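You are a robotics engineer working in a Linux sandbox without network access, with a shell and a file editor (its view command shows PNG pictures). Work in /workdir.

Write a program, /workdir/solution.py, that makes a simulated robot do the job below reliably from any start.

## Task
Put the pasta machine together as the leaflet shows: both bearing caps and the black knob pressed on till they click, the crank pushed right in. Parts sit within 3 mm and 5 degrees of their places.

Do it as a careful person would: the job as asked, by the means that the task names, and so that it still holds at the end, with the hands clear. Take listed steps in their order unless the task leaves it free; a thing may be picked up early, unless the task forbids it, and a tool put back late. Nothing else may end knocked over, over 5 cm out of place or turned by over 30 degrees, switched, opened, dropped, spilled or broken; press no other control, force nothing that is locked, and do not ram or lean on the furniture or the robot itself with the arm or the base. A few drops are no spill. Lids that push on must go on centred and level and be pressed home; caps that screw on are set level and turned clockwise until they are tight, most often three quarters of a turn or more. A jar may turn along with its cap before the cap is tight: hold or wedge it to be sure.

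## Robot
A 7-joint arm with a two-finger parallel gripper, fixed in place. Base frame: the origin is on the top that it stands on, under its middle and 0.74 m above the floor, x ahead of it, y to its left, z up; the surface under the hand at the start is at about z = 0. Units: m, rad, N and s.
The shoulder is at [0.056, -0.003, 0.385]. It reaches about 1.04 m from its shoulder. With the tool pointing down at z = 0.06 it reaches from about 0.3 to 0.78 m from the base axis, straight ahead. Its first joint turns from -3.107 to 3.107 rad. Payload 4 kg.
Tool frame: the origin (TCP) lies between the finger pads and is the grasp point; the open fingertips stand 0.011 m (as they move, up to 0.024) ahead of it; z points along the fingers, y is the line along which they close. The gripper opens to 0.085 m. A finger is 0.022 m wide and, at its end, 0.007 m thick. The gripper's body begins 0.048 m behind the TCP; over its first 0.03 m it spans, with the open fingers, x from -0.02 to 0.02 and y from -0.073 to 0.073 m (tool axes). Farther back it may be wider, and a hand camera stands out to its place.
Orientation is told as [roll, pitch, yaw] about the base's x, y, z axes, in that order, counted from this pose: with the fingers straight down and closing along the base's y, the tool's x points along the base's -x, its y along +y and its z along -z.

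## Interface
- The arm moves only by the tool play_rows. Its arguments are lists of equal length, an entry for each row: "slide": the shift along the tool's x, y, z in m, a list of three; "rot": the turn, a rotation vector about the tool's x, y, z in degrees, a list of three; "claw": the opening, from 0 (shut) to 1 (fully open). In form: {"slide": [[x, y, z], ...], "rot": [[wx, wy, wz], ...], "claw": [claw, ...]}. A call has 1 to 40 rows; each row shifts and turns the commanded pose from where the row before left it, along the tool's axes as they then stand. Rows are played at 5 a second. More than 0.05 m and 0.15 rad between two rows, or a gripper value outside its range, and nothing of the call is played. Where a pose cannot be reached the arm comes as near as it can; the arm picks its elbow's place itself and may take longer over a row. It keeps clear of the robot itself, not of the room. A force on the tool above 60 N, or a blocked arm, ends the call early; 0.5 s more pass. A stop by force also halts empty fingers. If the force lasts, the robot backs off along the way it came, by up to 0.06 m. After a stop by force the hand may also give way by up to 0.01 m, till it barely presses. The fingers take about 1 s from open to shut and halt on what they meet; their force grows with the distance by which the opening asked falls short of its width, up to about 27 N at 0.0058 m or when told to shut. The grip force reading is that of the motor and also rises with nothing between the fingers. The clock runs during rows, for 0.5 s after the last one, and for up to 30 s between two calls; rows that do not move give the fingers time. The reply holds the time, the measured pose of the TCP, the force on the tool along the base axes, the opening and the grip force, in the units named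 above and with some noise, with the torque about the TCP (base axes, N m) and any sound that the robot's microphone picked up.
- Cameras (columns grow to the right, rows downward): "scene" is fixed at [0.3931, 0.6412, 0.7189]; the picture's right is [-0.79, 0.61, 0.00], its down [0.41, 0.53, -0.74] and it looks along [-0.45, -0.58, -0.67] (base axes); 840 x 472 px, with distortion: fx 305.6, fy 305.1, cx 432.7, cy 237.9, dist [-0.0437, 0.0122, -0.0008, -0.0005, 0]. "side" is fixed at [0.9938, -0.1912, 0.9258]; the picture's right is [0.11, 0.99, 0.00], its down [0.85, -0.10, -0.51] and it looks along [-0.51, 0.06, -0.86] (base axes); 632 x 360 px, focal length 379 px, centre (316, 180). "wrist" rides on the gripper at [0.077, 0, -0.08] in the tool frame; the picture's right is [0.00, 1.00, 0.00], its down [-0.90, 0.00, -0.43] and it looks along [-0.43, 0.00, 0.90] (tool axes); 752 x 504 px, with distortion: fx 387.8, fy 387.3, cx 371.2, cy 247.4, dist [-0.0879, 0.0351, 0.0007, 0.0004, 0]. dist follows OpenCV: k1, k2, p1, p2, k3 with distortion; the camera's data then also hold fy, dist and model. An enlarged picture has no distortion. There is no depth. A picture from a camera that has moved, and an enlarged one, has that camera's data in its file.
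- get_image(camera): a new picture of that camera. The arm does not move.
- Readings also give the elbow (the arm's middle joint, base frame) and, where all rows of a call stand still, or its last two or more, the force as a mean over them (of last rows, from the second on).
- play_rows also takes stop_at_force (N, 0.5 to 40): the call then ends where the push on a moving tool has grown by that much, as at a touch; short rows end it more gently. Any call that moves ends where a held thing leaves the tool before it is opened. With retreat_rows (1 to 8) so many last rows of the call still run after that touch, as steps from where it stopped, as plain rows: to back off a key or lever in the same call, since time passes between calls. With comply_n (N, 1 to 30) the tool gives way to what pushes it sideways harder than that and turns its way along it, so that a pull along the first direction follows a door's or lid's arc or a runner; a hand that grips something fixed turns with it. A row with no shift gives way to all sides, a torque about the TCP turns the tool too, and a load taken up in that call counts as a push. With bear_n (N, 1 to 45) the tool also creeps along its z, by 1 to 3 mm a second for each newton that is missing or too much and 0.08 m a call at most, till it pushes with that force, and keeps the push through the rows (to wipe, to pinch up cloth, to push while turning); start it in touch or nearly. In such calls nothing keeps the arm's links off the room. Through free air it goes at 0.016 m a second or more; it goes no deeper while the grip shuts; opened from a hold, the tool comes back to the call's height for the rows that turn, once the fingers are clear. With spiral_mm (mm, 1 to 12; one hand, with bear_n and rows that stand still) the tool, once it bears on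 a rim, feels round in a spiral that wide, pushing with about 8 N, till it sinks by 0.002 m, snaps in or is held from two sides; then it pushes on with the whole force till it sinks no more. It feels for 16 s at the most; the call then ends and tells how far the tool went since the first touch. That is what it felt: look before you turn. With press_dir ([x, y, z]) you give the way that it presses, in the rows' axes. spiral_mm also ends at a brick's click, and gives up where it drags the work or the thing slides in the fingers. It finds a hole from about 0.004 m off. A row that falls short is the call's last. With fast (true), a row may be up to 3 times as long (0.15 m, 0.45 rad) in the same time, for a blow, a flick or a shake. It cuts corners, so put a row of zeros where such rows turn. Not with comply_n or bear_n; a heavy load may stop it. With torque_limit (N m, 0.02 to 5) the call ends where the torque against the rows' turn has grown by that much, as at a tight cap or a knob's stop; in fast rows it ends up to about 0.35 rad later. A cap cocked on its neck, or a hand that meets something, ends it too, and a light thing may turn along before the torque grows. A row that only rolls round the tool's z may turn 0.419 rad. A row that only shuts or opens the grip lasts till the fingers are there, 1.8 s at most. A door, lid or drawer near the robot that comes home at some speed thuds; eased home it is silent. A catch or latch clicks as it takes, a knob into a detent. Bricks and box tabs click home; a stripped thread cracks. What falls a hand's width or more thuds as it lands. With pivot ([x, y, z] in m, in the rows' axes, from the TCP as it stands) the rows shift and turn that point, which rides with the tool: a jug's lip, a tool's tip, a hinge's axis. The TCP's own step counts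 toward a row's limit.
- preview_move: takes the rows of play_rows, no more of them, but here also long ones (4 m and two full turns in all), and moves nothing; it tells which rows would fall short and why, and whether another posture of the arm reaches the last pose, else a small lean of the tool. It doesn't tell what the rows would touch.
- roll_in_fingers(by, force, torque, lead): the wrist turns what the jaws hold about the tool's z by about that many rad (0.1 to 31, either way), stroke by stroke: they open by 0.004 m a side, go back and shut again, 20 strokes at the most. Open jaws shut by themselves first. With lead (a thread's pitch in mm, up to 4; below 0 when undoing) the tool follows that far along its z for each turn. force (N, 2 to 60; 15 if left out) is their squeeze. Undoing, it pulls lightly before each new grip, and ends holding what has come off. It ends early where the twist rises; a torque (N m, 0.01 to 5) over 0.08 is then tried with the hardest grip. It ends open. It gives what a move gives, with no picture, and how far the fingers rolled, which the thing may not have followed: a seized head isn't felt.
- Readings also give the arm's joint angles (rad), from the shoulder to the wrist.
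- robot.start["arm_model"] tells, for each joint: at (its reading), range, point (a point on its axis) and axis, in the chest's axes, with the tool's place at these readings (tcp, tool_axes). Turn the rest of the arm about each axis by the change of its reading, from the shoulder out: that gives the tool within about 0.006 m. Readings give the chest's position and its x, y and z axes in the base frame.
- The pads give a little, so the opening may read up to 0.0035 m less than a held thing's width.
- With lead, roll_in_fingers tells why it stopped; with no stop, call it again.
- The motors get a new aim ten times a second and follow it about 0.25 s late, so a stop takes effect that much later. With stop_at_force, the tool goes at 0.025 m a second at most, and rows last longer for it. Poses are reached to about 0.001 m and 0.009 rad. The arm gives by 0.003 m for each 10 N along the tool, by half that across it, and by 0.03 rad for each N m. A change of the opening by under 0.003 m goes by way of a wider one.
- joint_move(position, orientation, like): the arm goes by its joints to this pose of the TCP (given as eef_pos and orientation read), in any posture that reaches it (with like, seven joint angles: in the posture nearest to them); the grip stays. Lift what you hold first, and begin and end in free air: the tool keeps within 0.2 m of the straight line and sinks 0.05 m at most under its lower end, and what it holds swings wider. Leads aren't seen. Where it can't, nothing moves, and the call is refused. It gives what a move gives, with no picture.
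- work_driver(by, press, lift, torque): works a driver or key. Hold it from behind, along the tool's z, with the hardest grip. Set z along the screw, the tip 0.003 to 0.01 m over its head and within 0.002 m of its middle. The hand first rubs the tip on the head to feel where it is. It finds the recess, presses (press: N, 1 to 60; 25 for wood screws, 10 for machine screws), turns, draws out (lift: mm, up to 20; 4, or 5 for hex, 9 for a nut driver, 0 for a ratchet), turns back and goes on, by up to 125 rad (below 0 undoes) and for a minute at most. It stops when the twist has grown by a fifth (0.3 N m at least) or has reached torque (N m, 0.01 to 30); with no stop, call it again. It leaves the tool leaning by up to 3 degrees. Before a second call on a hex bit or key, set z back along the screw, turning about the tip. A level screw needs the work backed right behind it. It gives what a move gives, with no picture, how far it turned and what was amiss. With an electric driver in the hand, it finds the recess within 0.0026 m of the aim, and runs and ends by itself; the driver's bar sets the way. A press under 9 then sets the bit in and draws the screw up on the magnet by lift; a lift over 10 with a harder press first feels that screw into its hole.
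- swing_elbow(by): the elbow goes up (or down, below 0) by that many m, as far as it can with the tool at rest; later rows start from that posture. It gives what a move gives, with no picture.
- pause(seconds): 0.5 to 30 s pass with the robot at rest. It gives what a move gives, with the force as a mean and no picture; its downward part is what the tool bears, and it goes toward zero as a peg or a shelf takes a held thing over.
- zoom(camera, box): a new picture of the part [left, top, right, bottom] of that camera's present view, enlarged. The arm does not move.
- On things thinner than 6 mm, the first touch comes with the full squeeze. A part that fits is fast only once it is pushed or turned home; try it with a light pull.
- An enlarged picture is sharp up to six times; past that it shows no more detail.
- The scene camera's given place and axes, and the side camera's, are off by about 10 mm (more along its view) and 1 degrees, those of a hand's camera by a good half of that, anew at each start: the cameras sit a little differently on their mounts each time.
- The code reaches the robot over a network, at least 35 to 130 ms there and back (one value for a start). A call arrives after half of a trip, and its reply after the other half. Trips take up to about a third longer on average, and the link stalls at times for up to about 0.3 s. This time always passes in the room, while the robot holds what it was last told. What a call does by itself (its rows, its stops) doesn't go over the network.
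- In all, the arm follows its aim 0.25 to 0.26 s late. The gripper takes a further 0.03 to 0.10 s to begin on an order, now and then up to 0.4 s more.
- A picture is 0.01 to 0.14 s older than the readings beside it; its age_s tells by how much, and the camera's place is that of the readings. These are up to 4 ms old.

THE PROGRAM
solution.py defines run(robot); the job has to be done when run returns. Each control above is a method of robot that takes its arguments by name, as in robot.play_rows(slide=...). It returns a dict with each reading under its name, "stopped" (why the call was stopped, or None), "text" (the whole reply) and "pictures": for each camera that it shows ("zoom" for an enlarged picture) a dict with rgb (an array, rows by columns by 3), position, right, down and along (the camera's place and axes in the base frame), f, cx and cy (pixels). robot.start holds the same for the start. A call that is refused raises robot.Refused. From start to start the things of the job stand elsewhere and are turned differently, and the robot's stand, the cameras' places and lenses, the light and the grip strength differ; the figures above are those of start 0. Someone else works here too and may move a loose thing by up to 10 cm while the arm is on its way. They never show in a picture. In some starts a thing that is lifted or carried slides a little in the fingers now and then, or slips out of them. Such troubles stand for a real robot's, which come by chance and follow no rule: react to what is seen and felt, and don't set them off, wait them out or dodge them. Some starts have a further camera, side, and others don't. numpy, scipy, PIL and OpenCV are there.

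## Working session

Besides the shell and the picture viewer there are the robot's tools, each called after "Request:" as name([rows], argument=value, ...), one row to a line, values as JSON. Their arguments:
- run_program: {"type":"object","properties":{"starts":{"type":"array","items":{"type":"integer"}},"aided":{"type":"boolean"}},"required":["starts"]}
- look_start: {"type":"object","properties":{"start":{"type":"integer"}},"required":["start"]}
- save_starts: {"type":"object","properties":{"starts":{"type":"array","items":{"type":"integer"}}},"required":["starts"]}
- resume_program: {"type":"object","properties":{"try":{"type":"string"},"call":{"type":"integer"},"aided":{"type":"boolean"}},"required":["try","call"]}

Start 0 reads:
time_s: 0.0
eef_pos: [0.2762, -0.3145, 0.3815]
orientation: [0.0, 0.0, 0.0]
contact_force: [-0.4, 0.3, 0.1]
torque: [-0.03, 0.03, 0.02]
finger_gap: 0.0851
grasp_force: 0.1
joint angles: [-0.906, 0.202, 0.08, 1.712, -0.017, 1.227, -2.15]
elbow: [0.1086, -0.0709, 0.7954]
chest position: [-0.0, -0.0001, 0.3848]
chest axes: [[1.0, 0.0004, 0.0], [-0.0004, 1.0, 0.0], [0.0, 0.0, 1.0]]
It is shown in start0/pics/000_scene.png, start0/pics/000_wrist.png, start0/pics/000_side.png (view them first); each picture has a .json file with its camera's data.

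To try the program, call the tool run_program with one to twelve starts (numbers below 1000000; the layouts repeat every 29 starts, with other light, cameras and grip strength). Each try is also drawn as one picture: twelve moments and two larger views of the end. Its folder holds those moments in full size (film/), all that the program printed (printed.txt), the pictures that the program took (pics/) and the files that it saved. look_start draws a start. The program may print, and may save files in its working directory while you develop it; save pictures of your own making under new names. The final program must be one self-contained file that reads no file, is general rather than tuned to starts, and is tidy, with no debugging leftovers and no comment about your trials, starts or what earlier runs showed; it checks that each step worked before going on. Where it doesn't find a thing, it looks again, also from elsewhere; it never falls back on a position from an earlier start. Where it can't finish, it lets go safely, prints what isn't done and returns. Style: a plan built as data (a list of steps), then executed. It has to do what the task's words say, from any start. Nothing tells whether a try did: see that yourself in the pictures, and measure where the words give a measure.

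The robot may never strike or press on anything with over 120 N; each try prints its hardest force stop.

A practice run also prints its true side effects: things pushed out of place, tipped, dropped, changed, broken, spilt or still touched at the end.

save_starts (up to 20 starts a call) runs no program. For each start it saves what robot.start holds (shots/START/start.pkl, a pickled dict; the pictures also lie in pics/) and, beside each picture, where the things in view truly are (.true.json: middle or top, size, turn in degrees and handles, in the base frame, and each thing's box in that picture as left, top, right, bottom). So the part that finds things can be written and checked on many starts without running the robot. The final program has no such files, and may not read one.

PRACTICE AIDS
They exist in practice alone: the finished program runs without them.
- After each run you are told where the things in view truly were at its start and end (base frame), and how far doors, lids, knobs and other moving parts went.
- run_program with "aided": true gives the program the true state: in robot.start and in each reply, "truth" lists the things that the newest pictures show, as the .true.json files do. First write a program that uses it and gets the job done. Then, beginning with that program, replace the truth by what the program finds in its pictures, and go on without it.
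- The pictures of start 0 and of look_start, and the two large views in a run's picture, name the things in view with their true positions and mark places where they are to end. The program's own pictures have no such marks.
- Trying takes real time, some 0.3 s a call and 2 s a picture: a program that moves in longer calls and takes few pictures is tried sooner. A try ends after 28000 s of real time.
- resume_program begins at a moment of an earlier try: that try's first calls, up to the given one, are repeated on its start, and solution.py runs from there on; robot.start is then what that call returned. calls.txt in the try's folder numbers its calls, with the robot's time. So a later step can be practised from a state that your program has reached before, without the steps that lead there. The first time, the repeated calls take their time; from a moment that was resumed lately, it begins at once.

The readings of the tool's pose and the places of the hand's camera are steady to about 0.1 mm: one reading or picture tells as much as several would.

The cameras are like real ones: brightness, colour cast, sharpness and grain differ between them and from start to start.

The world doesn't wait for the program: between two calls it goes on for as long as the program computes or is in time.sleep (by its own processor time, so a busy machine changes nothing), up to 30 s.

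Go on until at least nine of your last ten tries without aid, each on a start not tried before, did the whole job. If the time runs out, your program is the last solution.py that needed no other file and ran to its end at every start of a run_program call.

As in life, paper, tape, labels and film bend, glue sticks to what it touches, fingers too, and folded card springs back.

```bash
cd /workdir; ls -laR . | head -50; for f in start0/pics/*.json; do echo $f; cat $f; echo; done; nproc; free -g; python3 -c "import cv2, numpy, scipy, sys; print(cv2.__version__, numpy.__version__, scipy.__version__, sys.version)"
```

```text
.:
total 16
drwxr-xr-x  4 agent agent 4096 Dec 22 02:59 .
drwxr-xr-x 22 root  root  4096 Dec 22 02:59 ..
drwxr-xr-x  2 agent agent 4096 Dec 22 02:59 pics
drwxr-xr-x  3 agent agent 4096 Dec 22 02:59 start0

./pics:
total 8
drwxr-xr-x 2 agent agent 4096 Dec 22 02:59 .
drwxr-xr-x 4 agent agent 4096 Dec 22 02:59 ..

./start0:
total 12
drwxr-xr-x 3 agent agent 4096 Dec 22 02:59 .
drwxr-xr-x 4 agent agent 4096 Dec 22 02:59 ..
drwxr-xr-x 2 agent agent 4096 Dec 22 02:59 pics

./start0/pics:
total 1284
drwxr-xr-x 2 agent agent   4096 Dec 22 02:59 .
drwxr-xr-x 3 agent agent   4096 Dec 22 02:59 ..
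-rw-r--r-- 1 agent agent    278 Jan  1  1970 000_scene.json
-rw-r--r-- 1 agent agent 445809 Jan  1  1970 000_scene.png
-rw-r--r-- 1 agent agent    198 Jan  1  1970 000_side.json
-rw-r--r-- 1 agent agent 347420 Jan  1  1970 000_side.png
-rw-r--r-- 1 agent agent    276 Jan  1  1970 000_wrist.json
-rw-r--r-- 1 agent agent 498186 Jan  1  1970 000_wrist.png
start0/pics/000_scene.json
{"position": [0.3931, 0.6412, 0.7189], "right": [-0.7903, 0.6128, 0.0], "down": [0.4131, 0.5328, -0.7386], "along": [-0.4526, -0.5837, -0.6741], "f": 305.6, "cx": 432.7, "cy": 237.9, "fy": 305.1, "dist": [-0.0437, 0.0122, -0.0008, -0.0005, 0], "model": "radial", "age_s": 0.109}
start0/pics/000_side.json
{"position": [0.9938, -0.1912, 0.9258], "right": [0.1146, 0.9934, 0.0], "down": [0.8522, -0.0983, -0.5138], "along": [-0.5105, 0.0589, -0.8579], "f": 378.8, "cx": 316.0, "cy": 180.0, "age_s": 0.095}
start0/pics/000_wrist.json
{"position": [0.2001, -0.3138, 0.4612], "right": [-0.0022, 1.0, -0.0015], "down": [0.9022, 0.0026, 0.4313], "along": [0.4313, -0.0005, -0.9022], "f": 387.8, "cx": 371.2, "cy": 247.4, "fy": 387.3, "dist": [-0.0879, 0.0351, 0.0007, 0.0004, 0], "model": "radial", "age_s": 0.086}
2
               total        used        free      shared  buff/cache   available
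Mem:               3           0           3           0           0           3
Swap:              0           0           0
4.12.0 2.3.5 1.16.1 3.13.15 (main, Aug  5 2026, 12:25:43) [GCC 15.3.0]
```

View /workdir/start0/pics/000_scene.png

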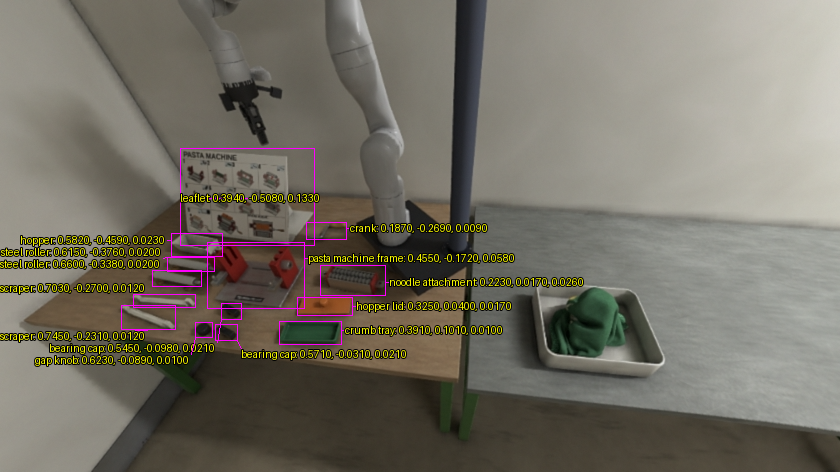

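View /workdir/start0/pics/000_wrist.png

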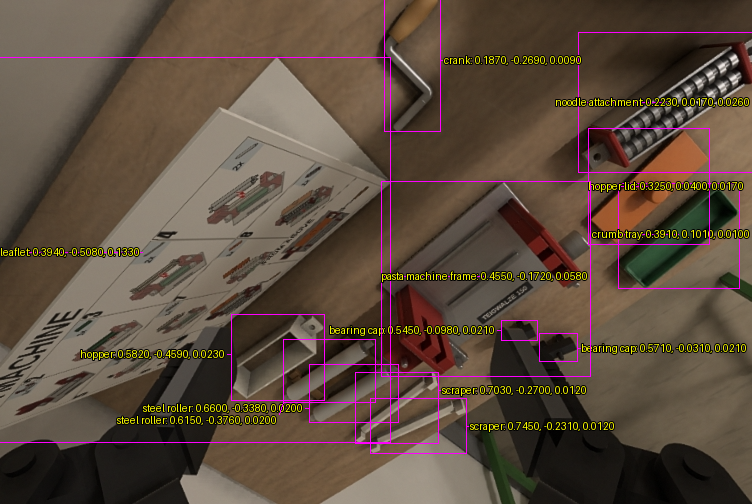

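View /workdir/start0/pics/000_side.png

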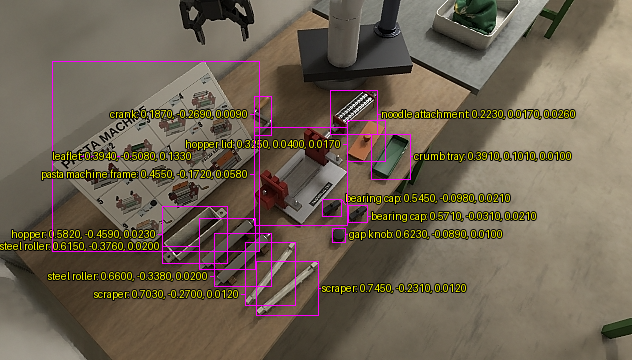

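Request:
save_starts(starts=[0,1,2,3,4,5,6,7,8,9,10,11,12,13,14,15,16,17,18,19])

```text
shots/0: start.pkl, pics/000_scene.true.json, pics/000_wrist.true.json, pics/000_side.true.json
shots/1: start.pkl, pics/000_scene.true.json, pics/000_wrist.true.json, pics/000_side.true.json
shots/2: start.pkl, pics/000_scene.true.json, pics/000_wrist.true.json, pics/000_side.true.json
shots/3: start.pkl, pics/000_scene.true.json, pics/000_wrist.true.json, pics/000_side.true.json
shots/4: start.pkl, pics/000_scene.true.json, pics/000_wrist.true.json, pics/000_side.true.json
shots/5: start.pkl, pics/000_scene.true.json, pics/000_wrist.true.json, pics/000_side.true.json
shots/6: start.pkl, pics/000_scene.true.json, pics/000_wrist.true.json, pics/000_side.true.json
shots/7: start.pkl, pics/000_scene.true.json, pics/000_wrist.true.json, pics/000_side.true.json
shots/8: start.pkl, pics/000_scene.true.json, pics/000_wrist.true.json, pics/000_side.true.json
shots/9: start.pkl, pics/000_scene.true.json, pics/000_wrist.true.json, pics/000_side.true.json
shots/10: start.pkl, pics/000_scene.true.json, pics/000_wrist.true.json, pics/000_side.true.json
shots/11: start.pkl, pics/000_scene.true.json, pics/000_wrist.true.json, pics/000_side.true.json
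shots/12: start.pkl, pics/000_scene.true.json, pics/000_wrist.true.json, pics/000_side.true.json
shots/13: start.pkl, pics/000_scene.true.json, pics/000_wrist.true.json, pics/000_side.true.json
shots/14: start.pkl, pics/000_scene.true.json, pics/000_wrist.true.json, pics/000_side.true.json
shots/15: start.pkl, pics/000_scene.true.json, pics/000_wrist.true.json, pics/000_side.true.json
shots/16: start.pkl, pics/000_scene.true.json, pics/000_wrist.true.json, pics/000_side.true.json
shots/17: start.pkl, pics/000_scene.true.json, pics/000_wrist.true.json, pics/000_side.true.json
shots/18: start.pkl, pics/000_scene.true.json, pics/000_wrist.true.json, pics/000_side.true.json
shots/19: start.pkl, pics/000_scene.true.json, pics/000_wrist.true.json, pics/000_side.true.json
```

```bash
cd /workdir; ls -R shots | head -40; cat shots/0/pics/*wrist*.true.json; python3 -c "
import pickle
d=pickle.load(open('shots/0/start.pkl','rb'))
for k,v in d.items():
    if k!='pictures': print(k,':',v)
    else:
        for c,p in v.items(): print(c,{a:(b.shape if a=='rgb' else b) for a,b in p.items()})
"
```

```text
shots:
0
1
10
11
12
13
14
15
16
17
18
19
2
3
4
5
6
7
8
9

shots/0:
pics
start.pkl

shots/0/pics:
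000_scene.json
000_scene.png
000_scene.true.json
000_side.json
000_side.png
000_side.true.json
000_wrist.json
000_wrist.png
000_wrist.true.json

shots/1:
pics
start.pkl
{"time_s": 0.0, "things": [{"name": "crumb tray", "centre": [0.391, 0.101, 0.01], "size": [0.148, 0.056, 0.02], "yaw": 142.0, "tilt": 0, "foot_top_z": [0.0, 0.02], "box": [618, 183, 739, 288]}, {"name": "scraper", "centre": [0.745, -0.231, 0.012], "size": [0.182, 0.016, 0.024], "yaw": 124.0, "tilt": 0, "foot_top_z": [0.0, 0.024], "box": [370, 398, 466, 453]}, {"name": "steel roller", "centre": [0.66, -0.338, 0.02], "size": [0.025, 0.025, 0.182], "yaw": 40.0, "tilt": 90, "foot_top_z": [0.007, 0.034], "box": [309, 364, 398, 422]}, {"name": "scraper", "centre": [0.703, -0.27, 0.012], "size": [0.182, 0.016, 0.024], "yaw": 138.0, "tilt": 0, "foot_top_z": [0.0, 0.024], "box": [355, 372, 438, 443]}, {"name": "steel roller", "centre": [0.615, -0.376, 0.02], "size": [0.025, 0.025, 0.182], "yaw": 40.0, "tilt": 90, "foot_top_z": [0.007, 0.034], "box": [283, 339, 375, 402]}, {"name": "hopper", "centre": [0.582, -0.459, 0.023], "size": [0.19, 0.054, 0.046], "yaw": 129.0, "tilt": 0, "foot_top_z": [0.0, 0.046], "box": [231, 314, 324, 400]}, {"name": "hopper lid", "centre": [0.325, 0.04, 0.017], "size": [0.146, 0.056, 0.033], "yaw": 143.0, "tilt": 0, "foot_top_z": [0.0, 0.033], "box": [588, 128, 709, 244]}, {"name": "noodle attachment", "centre": [0.223, 0.017, 0.026], "size": [0.2, 0.048, 0.051], "yaw": 130.0, "tilt": 0, "foot_top_z": [0.0, 0.051], "box": [578, 32, 757, 172]}, {"name": "crank", "centre": [0.187, -0.269, 0.009], "size": [0.126, 0.022, 0.085], "yaw": 138.0, "tilt": 88, "foot_top_z": [-0.009, 0.027], "box": [384, -12, 440, 131]}, {"name": "bearing cap", "centre": [0.545, -0.098, 0.021], "size": [0.016, 0.054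, 0.042], "yaw": -151.0, "tilt": 0, "foot_top_z": [0.0, 0.042], "box": [501, 320, 537, 340]}, {"name": "bearing cap", "centre": [0.571, -0.031, 0.021], "size": [0.016, 0.054, 0.042], "yaw": -151.0, "tilt": 0, "foot_top_z": [0.0, 0.042], "box": [539, 333, 577, 361]}, {"name": "gap knob", "centre": [0.623, -0.089, 0.01], "size": [0.032, 0.032, 0.02], "yaw": -47.0, "tilt": 0, "foot_top_z": [0.0, 0.02]}, {"name": "leaflet", "centre": [0.394, -0.508, 0.133], "size": [0.42, 0.193, 0.265], "yaw": 132.0, "tilt": 0, "foot_top_z": [0.0, 0.265], "box": [-14, 57, 390, 442]}, {"name": "pasta machine frame", "centre": [0.455, -0.172, 0.058], "size": [0.268, 0.16, 0.115], "yaw": 135.0, "tilt": 0, "foot_top_z": [0.0, 0.115], "box": [381, 181, 590, 376]}]}stopped : None
text : time_s: 0.0
eef_pos: [0.2762, -0.3145, 0.3815]
orientation: [0.0, 0.0, 0.0]
contact_force: [-0.4, 0.3, 0.1]
torque: [-0.03, 0.03, 0.02]
finger_gap: 0.0851
grasp_force: 0.1
joint angles: [-0.906, 0.202, 0.08, 1.712, -0.017, 1.227, -2.15]
elbow: [0.1086, -0.0709, 0.7954]
chest position: [-0.0, -0.0001, 0.3848]
chest axes: [[1.0, 0.0004, 0.0], [-0.0004, 1.0, 0.0], [0.0, 0.0, 1.0]]
time_s : 0.0
eef_pos : [0.2762, -0.3145, 0.3815]
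orientation : [0.0, 0.0, 0.0]
contact_force : [-0.4, 0.3, 0.1]
torque : [-0.03, 0.03, 0.02]
finger_gap : 0.0851
grasp_force : 0.1
joint angles : [-0.906, 0.202, 0.08, 1.712, -0.017, 1.227, -2.15]
elbow : [0.1086, -0.0709, 0.7954]
chest position : [-0.0, -0.0001, 0.3848]
chest axes : [[1.0, 0.0004, 0.0], [-0.0004, 1.0, 0.0], [0.0, 0.0, 1.0]]
scene {'position': array([0.3931, 0.6412, 0.7189]), 'right': array([-0.7903,  0.6128,  0.    ]), 'down': array([ 0.4131,  0.5328, -0.7386]), 'along': array([-0.4526, -0.5837, -0.6741]), 'f': 305.6, 'cx': 432.7, 'cy': 237.9, 'fy': 305.1, 'dist': array([-0.0437,  0.0122, -0.0008, -0.0005,  0.    ]), 'model': 'radial', 'age_s': 0.109, 'rgb': (472, 840, 3)}
wrist {'position': array([ 0.2001, -0.3138,  0.4612]), 'right': array([-0.0022,  1.    , -0.0015]), 'down': array([0.9022, 0.0026, 0.4313]), 'along': array([ 4.313e-01, -5.000e-04, -9.022e-01]), 'f': 387.8, 'cx': 371.2, 'cy': 247.4, 'fy': 387.3, 'dist': array([-0.0879,  0.0351,  0.0007,  0.0004,  0.    ]), 'model': 'radial', 'age_s': 0.086, 'rgb': (504, 752, 3)}
side {'position': array([ 0.9938, -0.1912,  0.9258]), 'right': array([0.1146, 0.9934, 0.    ]), 'down': array([ 0.8522, -0.0983, -0.5138]), 'along': array([-0.5105,  0.0589, -0.8579]), 'f': 378.8, 'cx': 316.0, 'cy': 180.0, 'age_s': 0.095, 'rgb': (360, 632, 3)}
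arm_model : {'at': [-0.90617, 0.20298, 0.08063, 1.7113, -0.0171, 1.22766, -2.15025], 'range': [[-3.05433, 3.05433], [-2.19911, 2.19911], [-3.05433, 3.05433], [0.03491, 2.53073], [-3.05433, 3.05433], [-2.04204, 2.04204], [-3.05433, 3.05433]], 'point': [[0.06, 0.0, -0.1283], [0.0558, -0.0033, 0.0], [0.0769, -0.0406, 0.2061], [0.1084, -0.0705, 0.4121], [0.2213, -0.2312, 0.3419], [0.2761, -0.3145, 0.3063], [0.2762, -0.3145, 0.1388]], 'axis': [[0.0, 0.0, 1.0], [0.7871, 0.6168, 0.0], [-0.1244, 0.1587, -0.9795], [0.8332, 0.5527, -0.0162], [-0.5161, 0.7878, 0.3361], [0.8365, 0.548, -0.0001], [-0.0001, 0.0003, 1.0]], 'slides': [False, False, False, False, False, False, False], 'tcp': [0.2763, -0.3145, -0.0032], 'tool_axes': [[-1.0, -0.0005, -0.0001], [-0.0005, 1.0, -0.0003], [0.0001, -0.0003, -1.0]]}
```

Request:
save_starts(starts=[20,21,22,23,24,25,26,27,28])

```text
shots/20: start.pkl, pics/000_scene.true.json, pics/000_wrist.true.json, pics/000_side.true.json
shots/21: start.pkl, pics/000_scene.true.json, pics/000_wrist.true.json, pics/000_side.true.json
shots/22: start.pkl, pics/000_scene.true.json, pics/000_wrist.true.json, pics/000_side.true.json
shots/23: start.pkl, pics/000_scene.true.json, pics/000_wrist.true.json, pics/000_side.true.json
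shots/24: start.pkl, pics/000_scene.true.json, pics/000_wrist.true.json, pics/000_side.true.json
shots/25: start.pkl, pics/000_scene.true.json, pics/000_wrist.true.json, pics/000_side.true.json
shots/26: start.pkl, pics/000_scene.true.json, pics/000_wrist.true.json, pics/000_side.true.json
shots/27: start.pkl, pics/000_scene.true.json, pics/000_wrist.true.json, pics/000_side.true.json
shots/28: start.pkl, pics/000_scene.true.json, pics/000_wrist.true.json, pics/000_side.true.json
```

```bash
cd /workdir; mkdir -p tmp; cat > tmp/mont.py <<'E'
import cv2, numpy as np, pickle, sys, glob, json
ims=[]
for s in range(29):
    d=pickle.load(open(f'shots/{s}/start.pkl','rb'))
    print(s, d['eef_pos'], d['orientation'], list(d['pictures'].keys()), [ (p['rgb'].shape[:2], p['f']) for p in d['pictures'].values()], d['pictures']['scene']['position'], d['arm_model']['point'][:2], d['chest position'])
    im=d['pictures']['scene']['rgb'][:,:,::-1]
    im=cv2.resize(im,(640,360),interpolation=cv2.INTER_AREA).copy()
    cv2.putText(im,str(s),(10,30),0,1,(0,255,255),2)
    ims.append(im)
ims.append(np.zeros_like(ims[0]))
for k in range(0,30,15):
    cv2.imwrite(f'tmp/m{k}.png',np.vstack([np.hstack(ims[k+i:k+i+3]) for i in range(0,15,3)]))
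E
python3 tmp/mont.py
```

```text
0 [0.2762, -0.3145, 0.3815] [0.0, 0.0, 0.0] ['scene', 'wrist', 'side'] [((472, 840), 305.6), ((504, 752), 387.8), ((360, 632), 378.8)] [0.3931 0.6412 0.7189] [[0.06, 0.0, -0.1283], [0.0558, -0.0033, 0.0]] [-0.0, -0.0001, 0.3848]
1 [0.362, -0.326, 0.3606] [0.0, 0.0, 0.0] ['scene', 'wrist', 'side'] [((472, 840), 377.0), ((504, 752), 387.8), ((360, 632), 436.1)] [0.3952 0.6376 0.5618] [[0.06, 0.0, -0.1283], [0.0562, -0.0038, 0.0]] [-0.0002, -0.0, 0.3847]
2 [0.5323, -0.1099, 0.3357] [0.0, 0.0, 0.002] ['scene', 'wrist', 'side'] [((472, 840), 321.1), ((504, 752), 387.8), ((360, 632), 382.4)] [ 0.3992 -0.4943  0.7151] [[0.06, 0.0, -0.1283], [0.0616, -0.0051, 0.0]] [-0.0001, -0.0002, 0.3848]
3 [0.4231, 0.1142, 0.3216] [0.0, 0.0, 0.0] ['scene', 'wrist', 'side'] [((472, 840), 299.4), ((504, 752), 387.8), ((360, 632), 494.5)] [ 0.3995 -0.492   0.7162] [[0.06, 0.0, -0.1283], [0.0578, -0.0049, 0.0]] [0.0, 0.0, 0.385]
4 [0.5253, 0.1389, 0.3283] [0.0, 0.0, 0.0] ['scene', 'wrist', 'side'] [((472, 840), 270.5), ((504, 752), 387.8), ((360, 632), 494.5)] [ 0.4003 -0.4907  0.5572] [[0.06, 0.0, -0.1283], [0.0588, -0.0052, 0.0]] [0.0, 0.0, 0.3847]
5 [0.5467, 0.0892, 0.313] [0.0, 0.0, 0.0] ['scene', 'wrist', 'side'] [((472, 840), 406.5), ((504, 752), 387.8), ((360, 632), 409.3)] [ 0.4043 -0.4923  0.7168] [[0.06, 0.0, -0.1283], [0.0581, -0.005, 0.0]] [-0.0, -0.0001, 0.3847]
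6 [0.4382, 0.175, 0.2977] [0.0, 0.0, 0.0] ['scene', 'wrist', 'side'] [((472, 840), 317.3), ((504, 752), 387.8), ((360, 632), 494.5)] [0.2254 0.4981 0.7151] [[0.06, 0.0, -0.1283], [0.0599, -0.0054, 0.0]] [-0.0, 0.0, 0.3848]
7 [0.4816, 0.2516, 0.3352] [0.0, 0.0, 0.0] ['scene', 'wrist', 'side'] [((472, 840), 271.7), ((504, 752), 387.8), ((360, 632), 391.5)] [ 0.4062 -0.4925  0.5576] [[0.06, 0.0, -0.1283], [0.0612, -0.0052, 0.0]] [0.0001, -0.0001, 0.3848]
8 [0.5091, -0.0443, 0.3824] [0.0, 0.0, 0.002] ['scene', 'wrist', 'side'] [((472, 840), 332.2), ((504, 752), 387.8), ((360, 632), 459.5)] [ 0.4001 -0.4928  0.7158] [[0.06, 0.0, -0.1283], [0.0621, -0.0049, 0.0]] [0.0001, 0.0002, 0.3848]
9 [0.5204, 0.1279, 0.3474] [0.0, 0.0, 0.0] ['scene', 'wrist', 'side'] [((472, 840), 278.7), ((504, 752), 387.8), ((360, 632), 472.4)] [ 0.4039 -0.4948  0.7154] [[0.06, 0.0, -0.1283], [0.0586, -0.0052, 0.0]] [0.0, 0.0, 0.3849]
10 [0.543, 0.0261, 0.2933] [0.0, 0.0, 0.0] ['scene', 'wrist', 'side'] [((472, 840), 323.7), ((504, 752), 387.8), ((360, 632), 457.8)] [ 0.4005 -0.4936  0.7143] [[0.06, 0.0, -0.1283], [0.0572, -0.0046, 0.0]] [-0.0, 0.0001, 0.3849]
11 [0.2811, -0.3596, 0.3007] [0.0, 0.0, 0.002] ['scene', 'wrist', 'side'] [((472, 840), 375.3), ((504, 752), 387.8), ((360, 632), 431.0)] [0.3987 0.6351 0.7198] [[0.06, 0.0, -0.1283], [0.0557, -0.0032, 0.0]] [0.0001, 0.0001, 0.3847]
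12 [0.3285, -0.4162, 0.3535] [0.0, 0.0, 0.0] ['scene', 'wrist', 'side'] [((472, 840), 312.3), ((504, 752), 387.8), ((360, 632), 434.9)] [0.4041 0.4879 0.5611] [[0.06, 0.0, -0.1283], [0.056, -0.0036, 0.0]] [-0.0, 0.0002, 0.3848]
13 [0.2924, -0.355, 0.348] [0.0, 0.0, 0.0] ['scene', 'wrist', 'side'] [((472, 840), 323.1), ((504, 752), 387.8), ((360, 632), 494.5)] [0.0587 0.6392 0.7232] [[0.06, 0.0, -0.1283], [0.0556, -0.0032, 0.0]] [0.0002, -0.0, 0.3847]
14 [0.5048, 0.3106, 0.312] [0.0, 0.0, 0.0] ['scene', 'wrist', 'side'] [((472, 840), 319.7), ((504, 752), 387.8), ((360, 632), 461.7)] [ 0.3973 -0.4926  0.7162] [[0.06, 0.0, -0.1283], [0.0625, -0.0047, 0.0]] [-0.0, 0.0, 0.3848]
15 [0.515, -0.173, 0.2906] [0.0, 0.0, 0.0] ['scene', 'wrist', 'side'] [((472, 840), 375.3), ((504, 752), 387.8), ((360, 632), 494.5)] [0.4045 0.4832 0.5564] [[0.06, 0.0, -0.1283], [0.0604, -0.0054, 0.0]] [0.0001, -0.0, 0.3849]
16 [0.5055, 0.075, 0.3054] [0.0, 0.0, 0.0] ['scene', 'wrist', 'side'] [((472, 840), 270.5), ((504, 752), 387.8), ((360, 632), 457.2)] [ 0.4019 -0.4915  0.5568] [[0.06, 0.0, -0.1283], [0.0576, -0.0048, 0.0]] [-0.0, -0.0, 0.3847]
17 [0.3561, -0.2291, 0.3321] [0.0, 0.0, 0.002] ['scene', 'wrist', 'side'] [((472, 840), 395.0), ((504, 752), 387.8), ((360, 632), 371.6)] [0.3978 0.6378 0.5604] [[0.06, 0.0, -0.1283], [0.0579, -0.0049, 0.0]] [0.0, -0.0001, 0.3849]
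18 [0.45, 0.0949, 0.3857] [0.0, 0.0, 0.0] ['scene', 'wrist', 'side'] [((472, 840), 329.1), ((504, 752), 387.8), ((360, 632), 494.5)] [ 0.4052 -0.493   0.7167] [[0.06, 0.0, -0.1283], [0.058, -0.005, 0.0]] [-0.0001, 0.0001, 0.3847]
19 [0.4242, -0.3397, 0.3477] [0.0, 0.0, 0.0] ['scene', 'wrist', 'side'] [((472, 840), 270.5), ((504, 752), 387.8), ((360, 632), 402.8)] [0.3915 0.4898 0.562 ] [[0.06, 0.0, -0.1283], [0.0568, -0.0043, 0.0]] [-0.0001, 0.0001, 0.3849]
20 [0.4833, 0.2481, 0.3633] [0.0, 0.0, 0.0] ['scene', 'wrist', 'side'] [((472, 840), 316.0), ((504, 752), 387.8), ((360, 632), 494.5)] [ 0.3993 -0.4913  0.7167] [[0.06, 0.0, -0.1283], [0.0616, -0.0051, 0.0]] [0.0001, 0.0002, 0.3848]
21 [0.4542, -0.2989, 0.3512] [0.0, 0.0, 0.002] ['scene', 'wrist', 'side'] [((472, 840), 270.5), ((504, 752), 387.8), ((360, 632), 434.7)] [0.4083 0.4907 0.5605] [[0.06, 0.0, -0.1283], [0.0575, -0.0048, 0.0]] [-0.0001, -0.0001, 0.3848]
22 [0.462, 0.2861, 0.3854] [0.0, 0.0, 0.0] ['scene', 'wrist', 'side'] [((472, 840), 270.5), ((504, 752), 387.8), ((360, 632), 403.6)] [ 0.3997 -0.4912  0.7167] [[0.06, 0.0, -0.1283], [0.0625, -0.0048, 0.0]] [0.0001, 0.0, 0.3848]
23 [0.452, -0.1111, 0.3698] [0.0, 0.0, 0.0] ['scene', 'wrist', 'side'] [((472, 840), 373.8), ((504, 752), 387.8), ((360, 632), 419.7)] [0.3944 0.6371 0.5636] [[0.06, 0.0, -0.1283], [0.0613, -0.0052, 0.0]] [-0.0, -0.0, 0.385]
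24 [0.4508, 0.0923, 0.3859] [0.0, -0.002, 0.0] ['scene', 'wrist', 'side'] [((472, 840), 349.4), ((504, 752), 387.8), ((360, 632), 479.0)] [ 0.4034 -0.4921  0.7166] [[0.06, 0.0, -0.1283], [0.0569, -0.0044, 0.0]] [0.0001, -0.0002, 0.3848]
25 [0.4473, 0.3085, 0.3782] [0.0, 0.0, 0.0] ['scene', 'wrist', 'side'] [((472, 840), 275.6), ((504, 752), 387.8), ((360, 632), 494.5)] [ 0.4002 -0.4912  0.7168] [[0.06, 0.0, -0.1283], [0.063, -0.0045, 0.0]] [0.0001, -0.0, 0.3848]
26 [0.522, 0.1512, 0.3578] [0.0, 0.0, 0.0] ['scene', 'wrist', 'side'] [((472, 840), 361.4), ((504, 752), 387.8), ((360, 632), 494.5)] [ 0.4048 -0.4926  0.7168] [[0.06, 0.0, -0.1283], [0.0591, -0.0053, 0.0]] [0.0, -0.0001, 0.385]
27 [0.4412, -0.3172, 0.2787] [0.0, 0.0, 0.0] ['scene', 'wrist', 'side'] [((472, 840), 317.4), ((504, 752), 387.8), ((360, 632), 494.5)] [0.3973 0.4911 0.7171] [[0.06, 0.0, -0.1283], [0.0572, -0.0046, 0.0]] [-0.0002, -0.0, 0.3848]
28 [0.4991, -0.2147, 0.3556] [0.0, 0.0, 0.0] ['scene', 'wrist', 'side'] [((472, 840), 387.5), ((504, 752), 387.8), ((360, 632), 451.0)] [0.4029 0.4895 0.7186] [[0.06, 0.0, -0.1283], [0.0595, -0.0053, 0.0]] [-0.0, 0.0001, 0.3847]
```

View /workdir/tmp/m0.png

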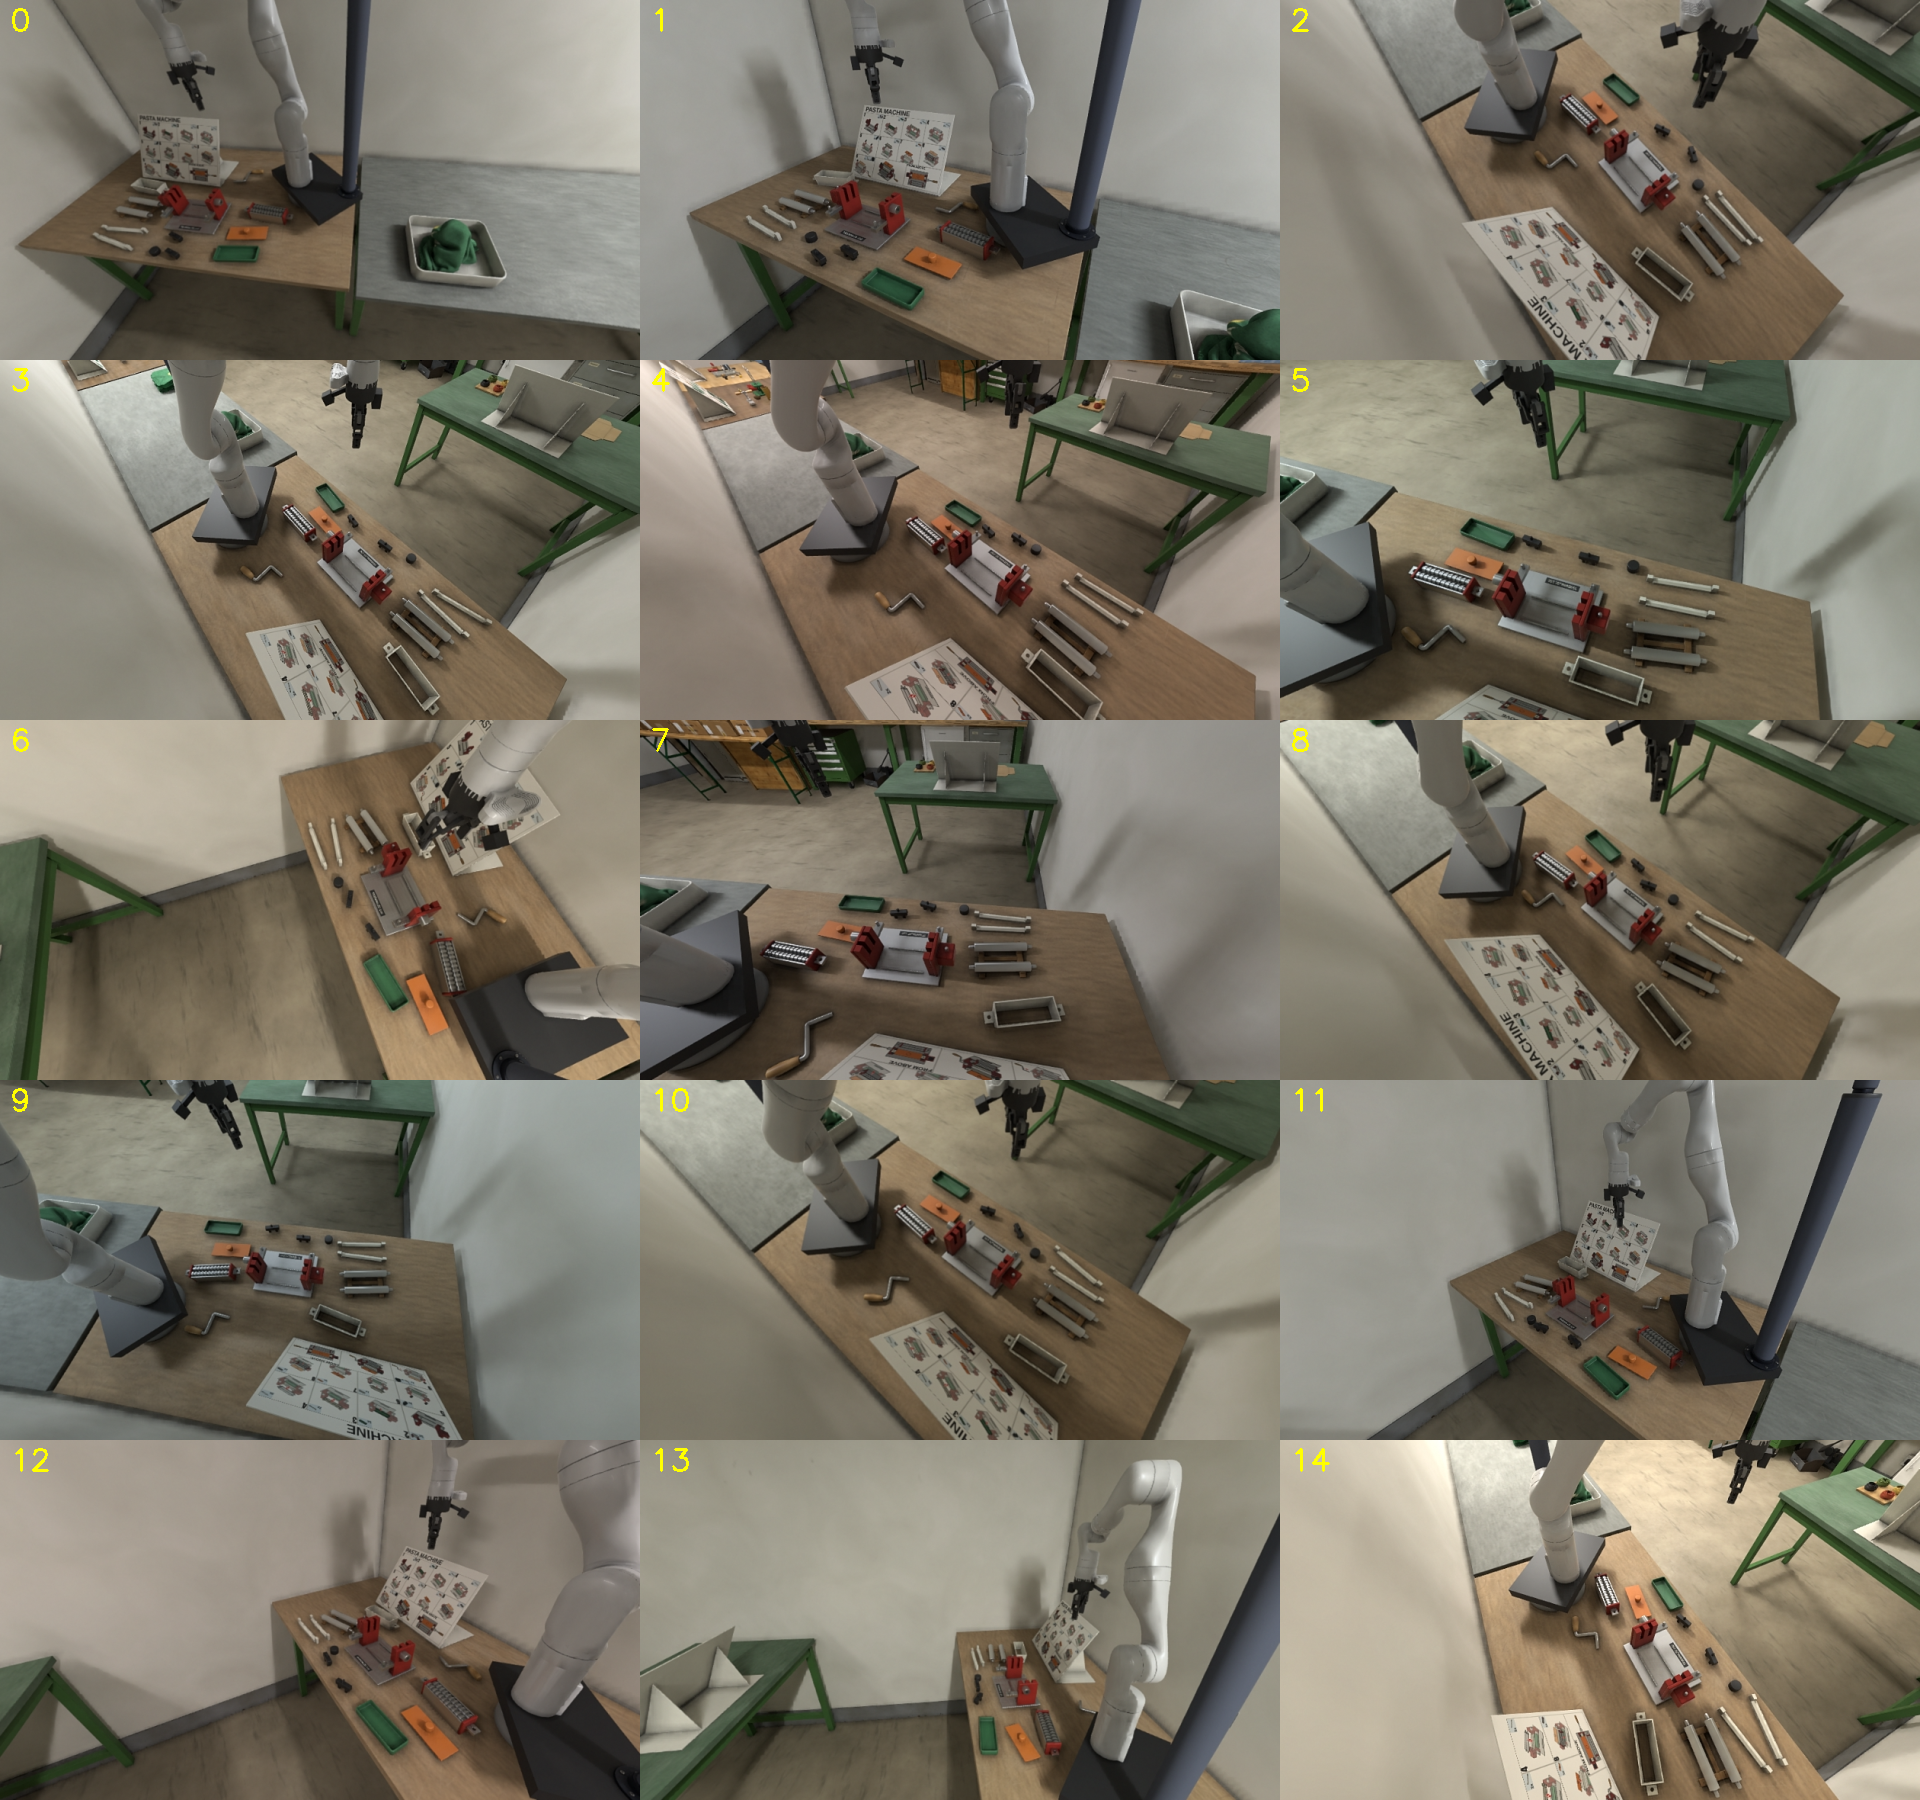

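View /workdir/tmp/m15.png

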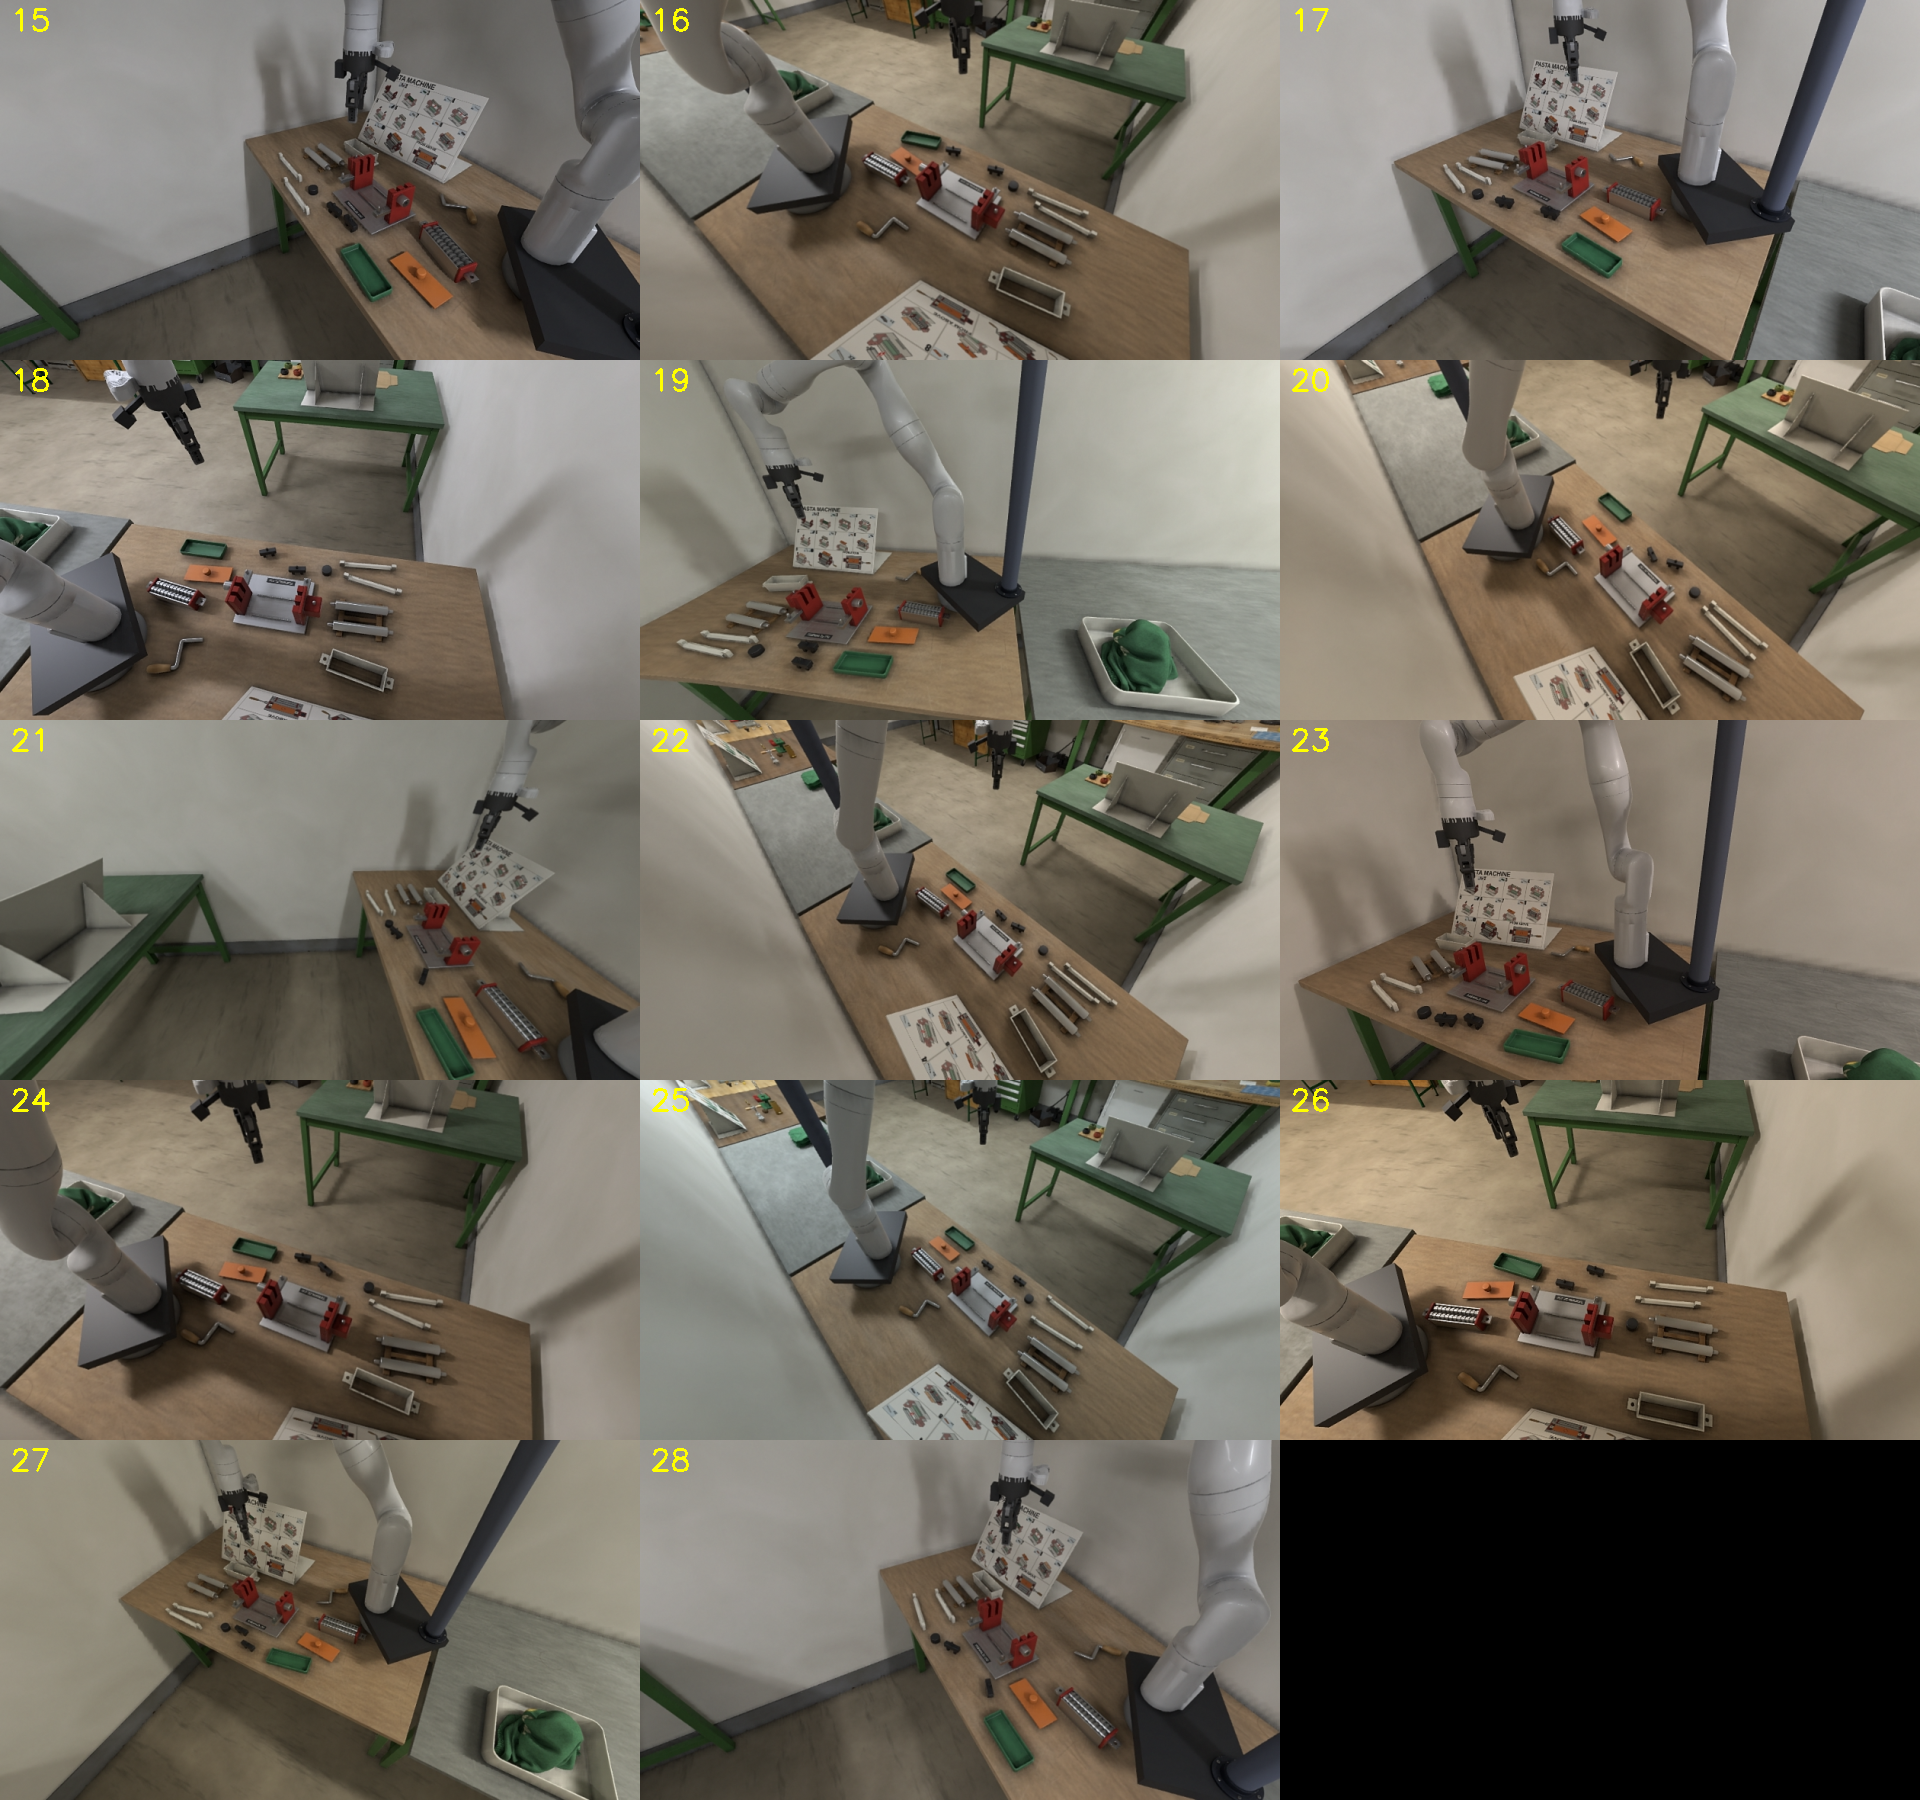

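```bash
cd /workdir; cat > tmp/truth.py <<'E'
import json, numpy as np, glob
def truth(s):
    th=[]
    for f in glob.glob(f'/workdir/shots/{s}/pics/*.true.json'):
        for t in json.load(open(f))['things']:
            if not any(t['name']==u['name'] and t.get('centre')==u.get('centre') for u in th): th.append(t)
    return th
if __name__=='__main__':
    from collections import defaultdict
    R=defaultdict(list)
    for s in range(29):
        th=truth(s)
        fr=[t for t in th if t['name']=='pasta machine frame'][0]
        a=np.radians(fr['yaw']); c,sn=np.cos(a),np.sin(a)
        M=np.array([[c,sn],[-sn,c]])
        print(s,fr['centre'],fr['yaw'],fr['size'],'robot in frame',(M@(np.array([0.06,0])-fr['centre'][:2])).round(3), len(th))
        for t in th:
            if 'centre' not in t: print(t); continue
            p=M@(np.array(t['centre'][:2])-fr['centre'][:2])
            R[t['name']].append([*p,t['centre'][2],(t['yaw']-fr['yaw']+180)%360-180,t['tilt'],np.hypot(t['centre'][0]-0.06,t['centre'][1]),*t['size']])
    np.set_printoptions(precision=3,suppress=True,linewidth=200)
    for k,v in R.items():
        v=np.array(v); print(k,len(v)); print('  min',v.min(0)); print('  max',v.max(0)); print('  yaws',np.sort(v[:,3]).astype(int))
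E
python3 tmp/truth.py
```

```text
0 [0.455, -0.172, 0.058] 135.0 [0.268, 0.16, 0.115] robot in frame [0.401 0.158] 14
1 [0.455, -0.173, 0.058] 135.0 [0.268, 0.16, 0.115] robot in frame [0.402 0.157] 14
2 [0.455, -0.172, 0.058] 135.0 [0.268, 0.16, 0.115] robot in frame [0.401 0.158] 14
3 [0.455, -0.173, 0.058] 135.0 [0.268, 0.16, 0.115] robot in frame [0.402 0.157] 13
4 [0.455, -0.172, 0.058] 135.0 [0.268, 0.16, 0.115] robot in frame [0.401 0.158] 13
5 [0.455, -0.173, 0.058] 135.0 [0.268, 0.16, 0.115] robot in frame [0.402 0.157] 13
6 [0.444, 0.2, 0.058] -180.0 [0.268, 0.16, 0.115] robot in frame [0.384 0.2  ] 15Traceback (most recent call last):
  File "/workdir/tmp/truth.py", line 13, in <module>
    fr=[t for t in th if t['name']=='pasta machine frame'][0]
       ~~~~~~~~~~~~~~~~~~~~~~~~~~~~~~~~~~~~~~~~~~~~~~~~~~~^^^
IndexError: list index out of range
```

Request:
look_start(start=5)

```text
time_s: 0.0
eef_pos: [0.5467, 0.0892, 0.313]
orientation: [0.0, 0.0, 0.0]
contact_force: [0.6, -0.3, 0.6]
torque: [-0.03, 0.02, 0.01]
finger_gap: 0.0854
grasp_force: 0.0
joint angles: [-0.354, 0.714, -0.969, 1.452, 0.597, 1.29, 2.477]
elbow: [0.3124, -0.0984, 0.7064]
chest position: [-0.0, -0.0001, 0.3847]
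chest axes: [[1.0, 0.0, 0.0], [0.0, 1.0, 0.0], [0.0, 0.0, 1.0]]
pictures: runs/003_start5/pics/000_scene.png, runs/003_start5/pics/000_wrist.png, runs/003_start5/pics/000_side.png
```

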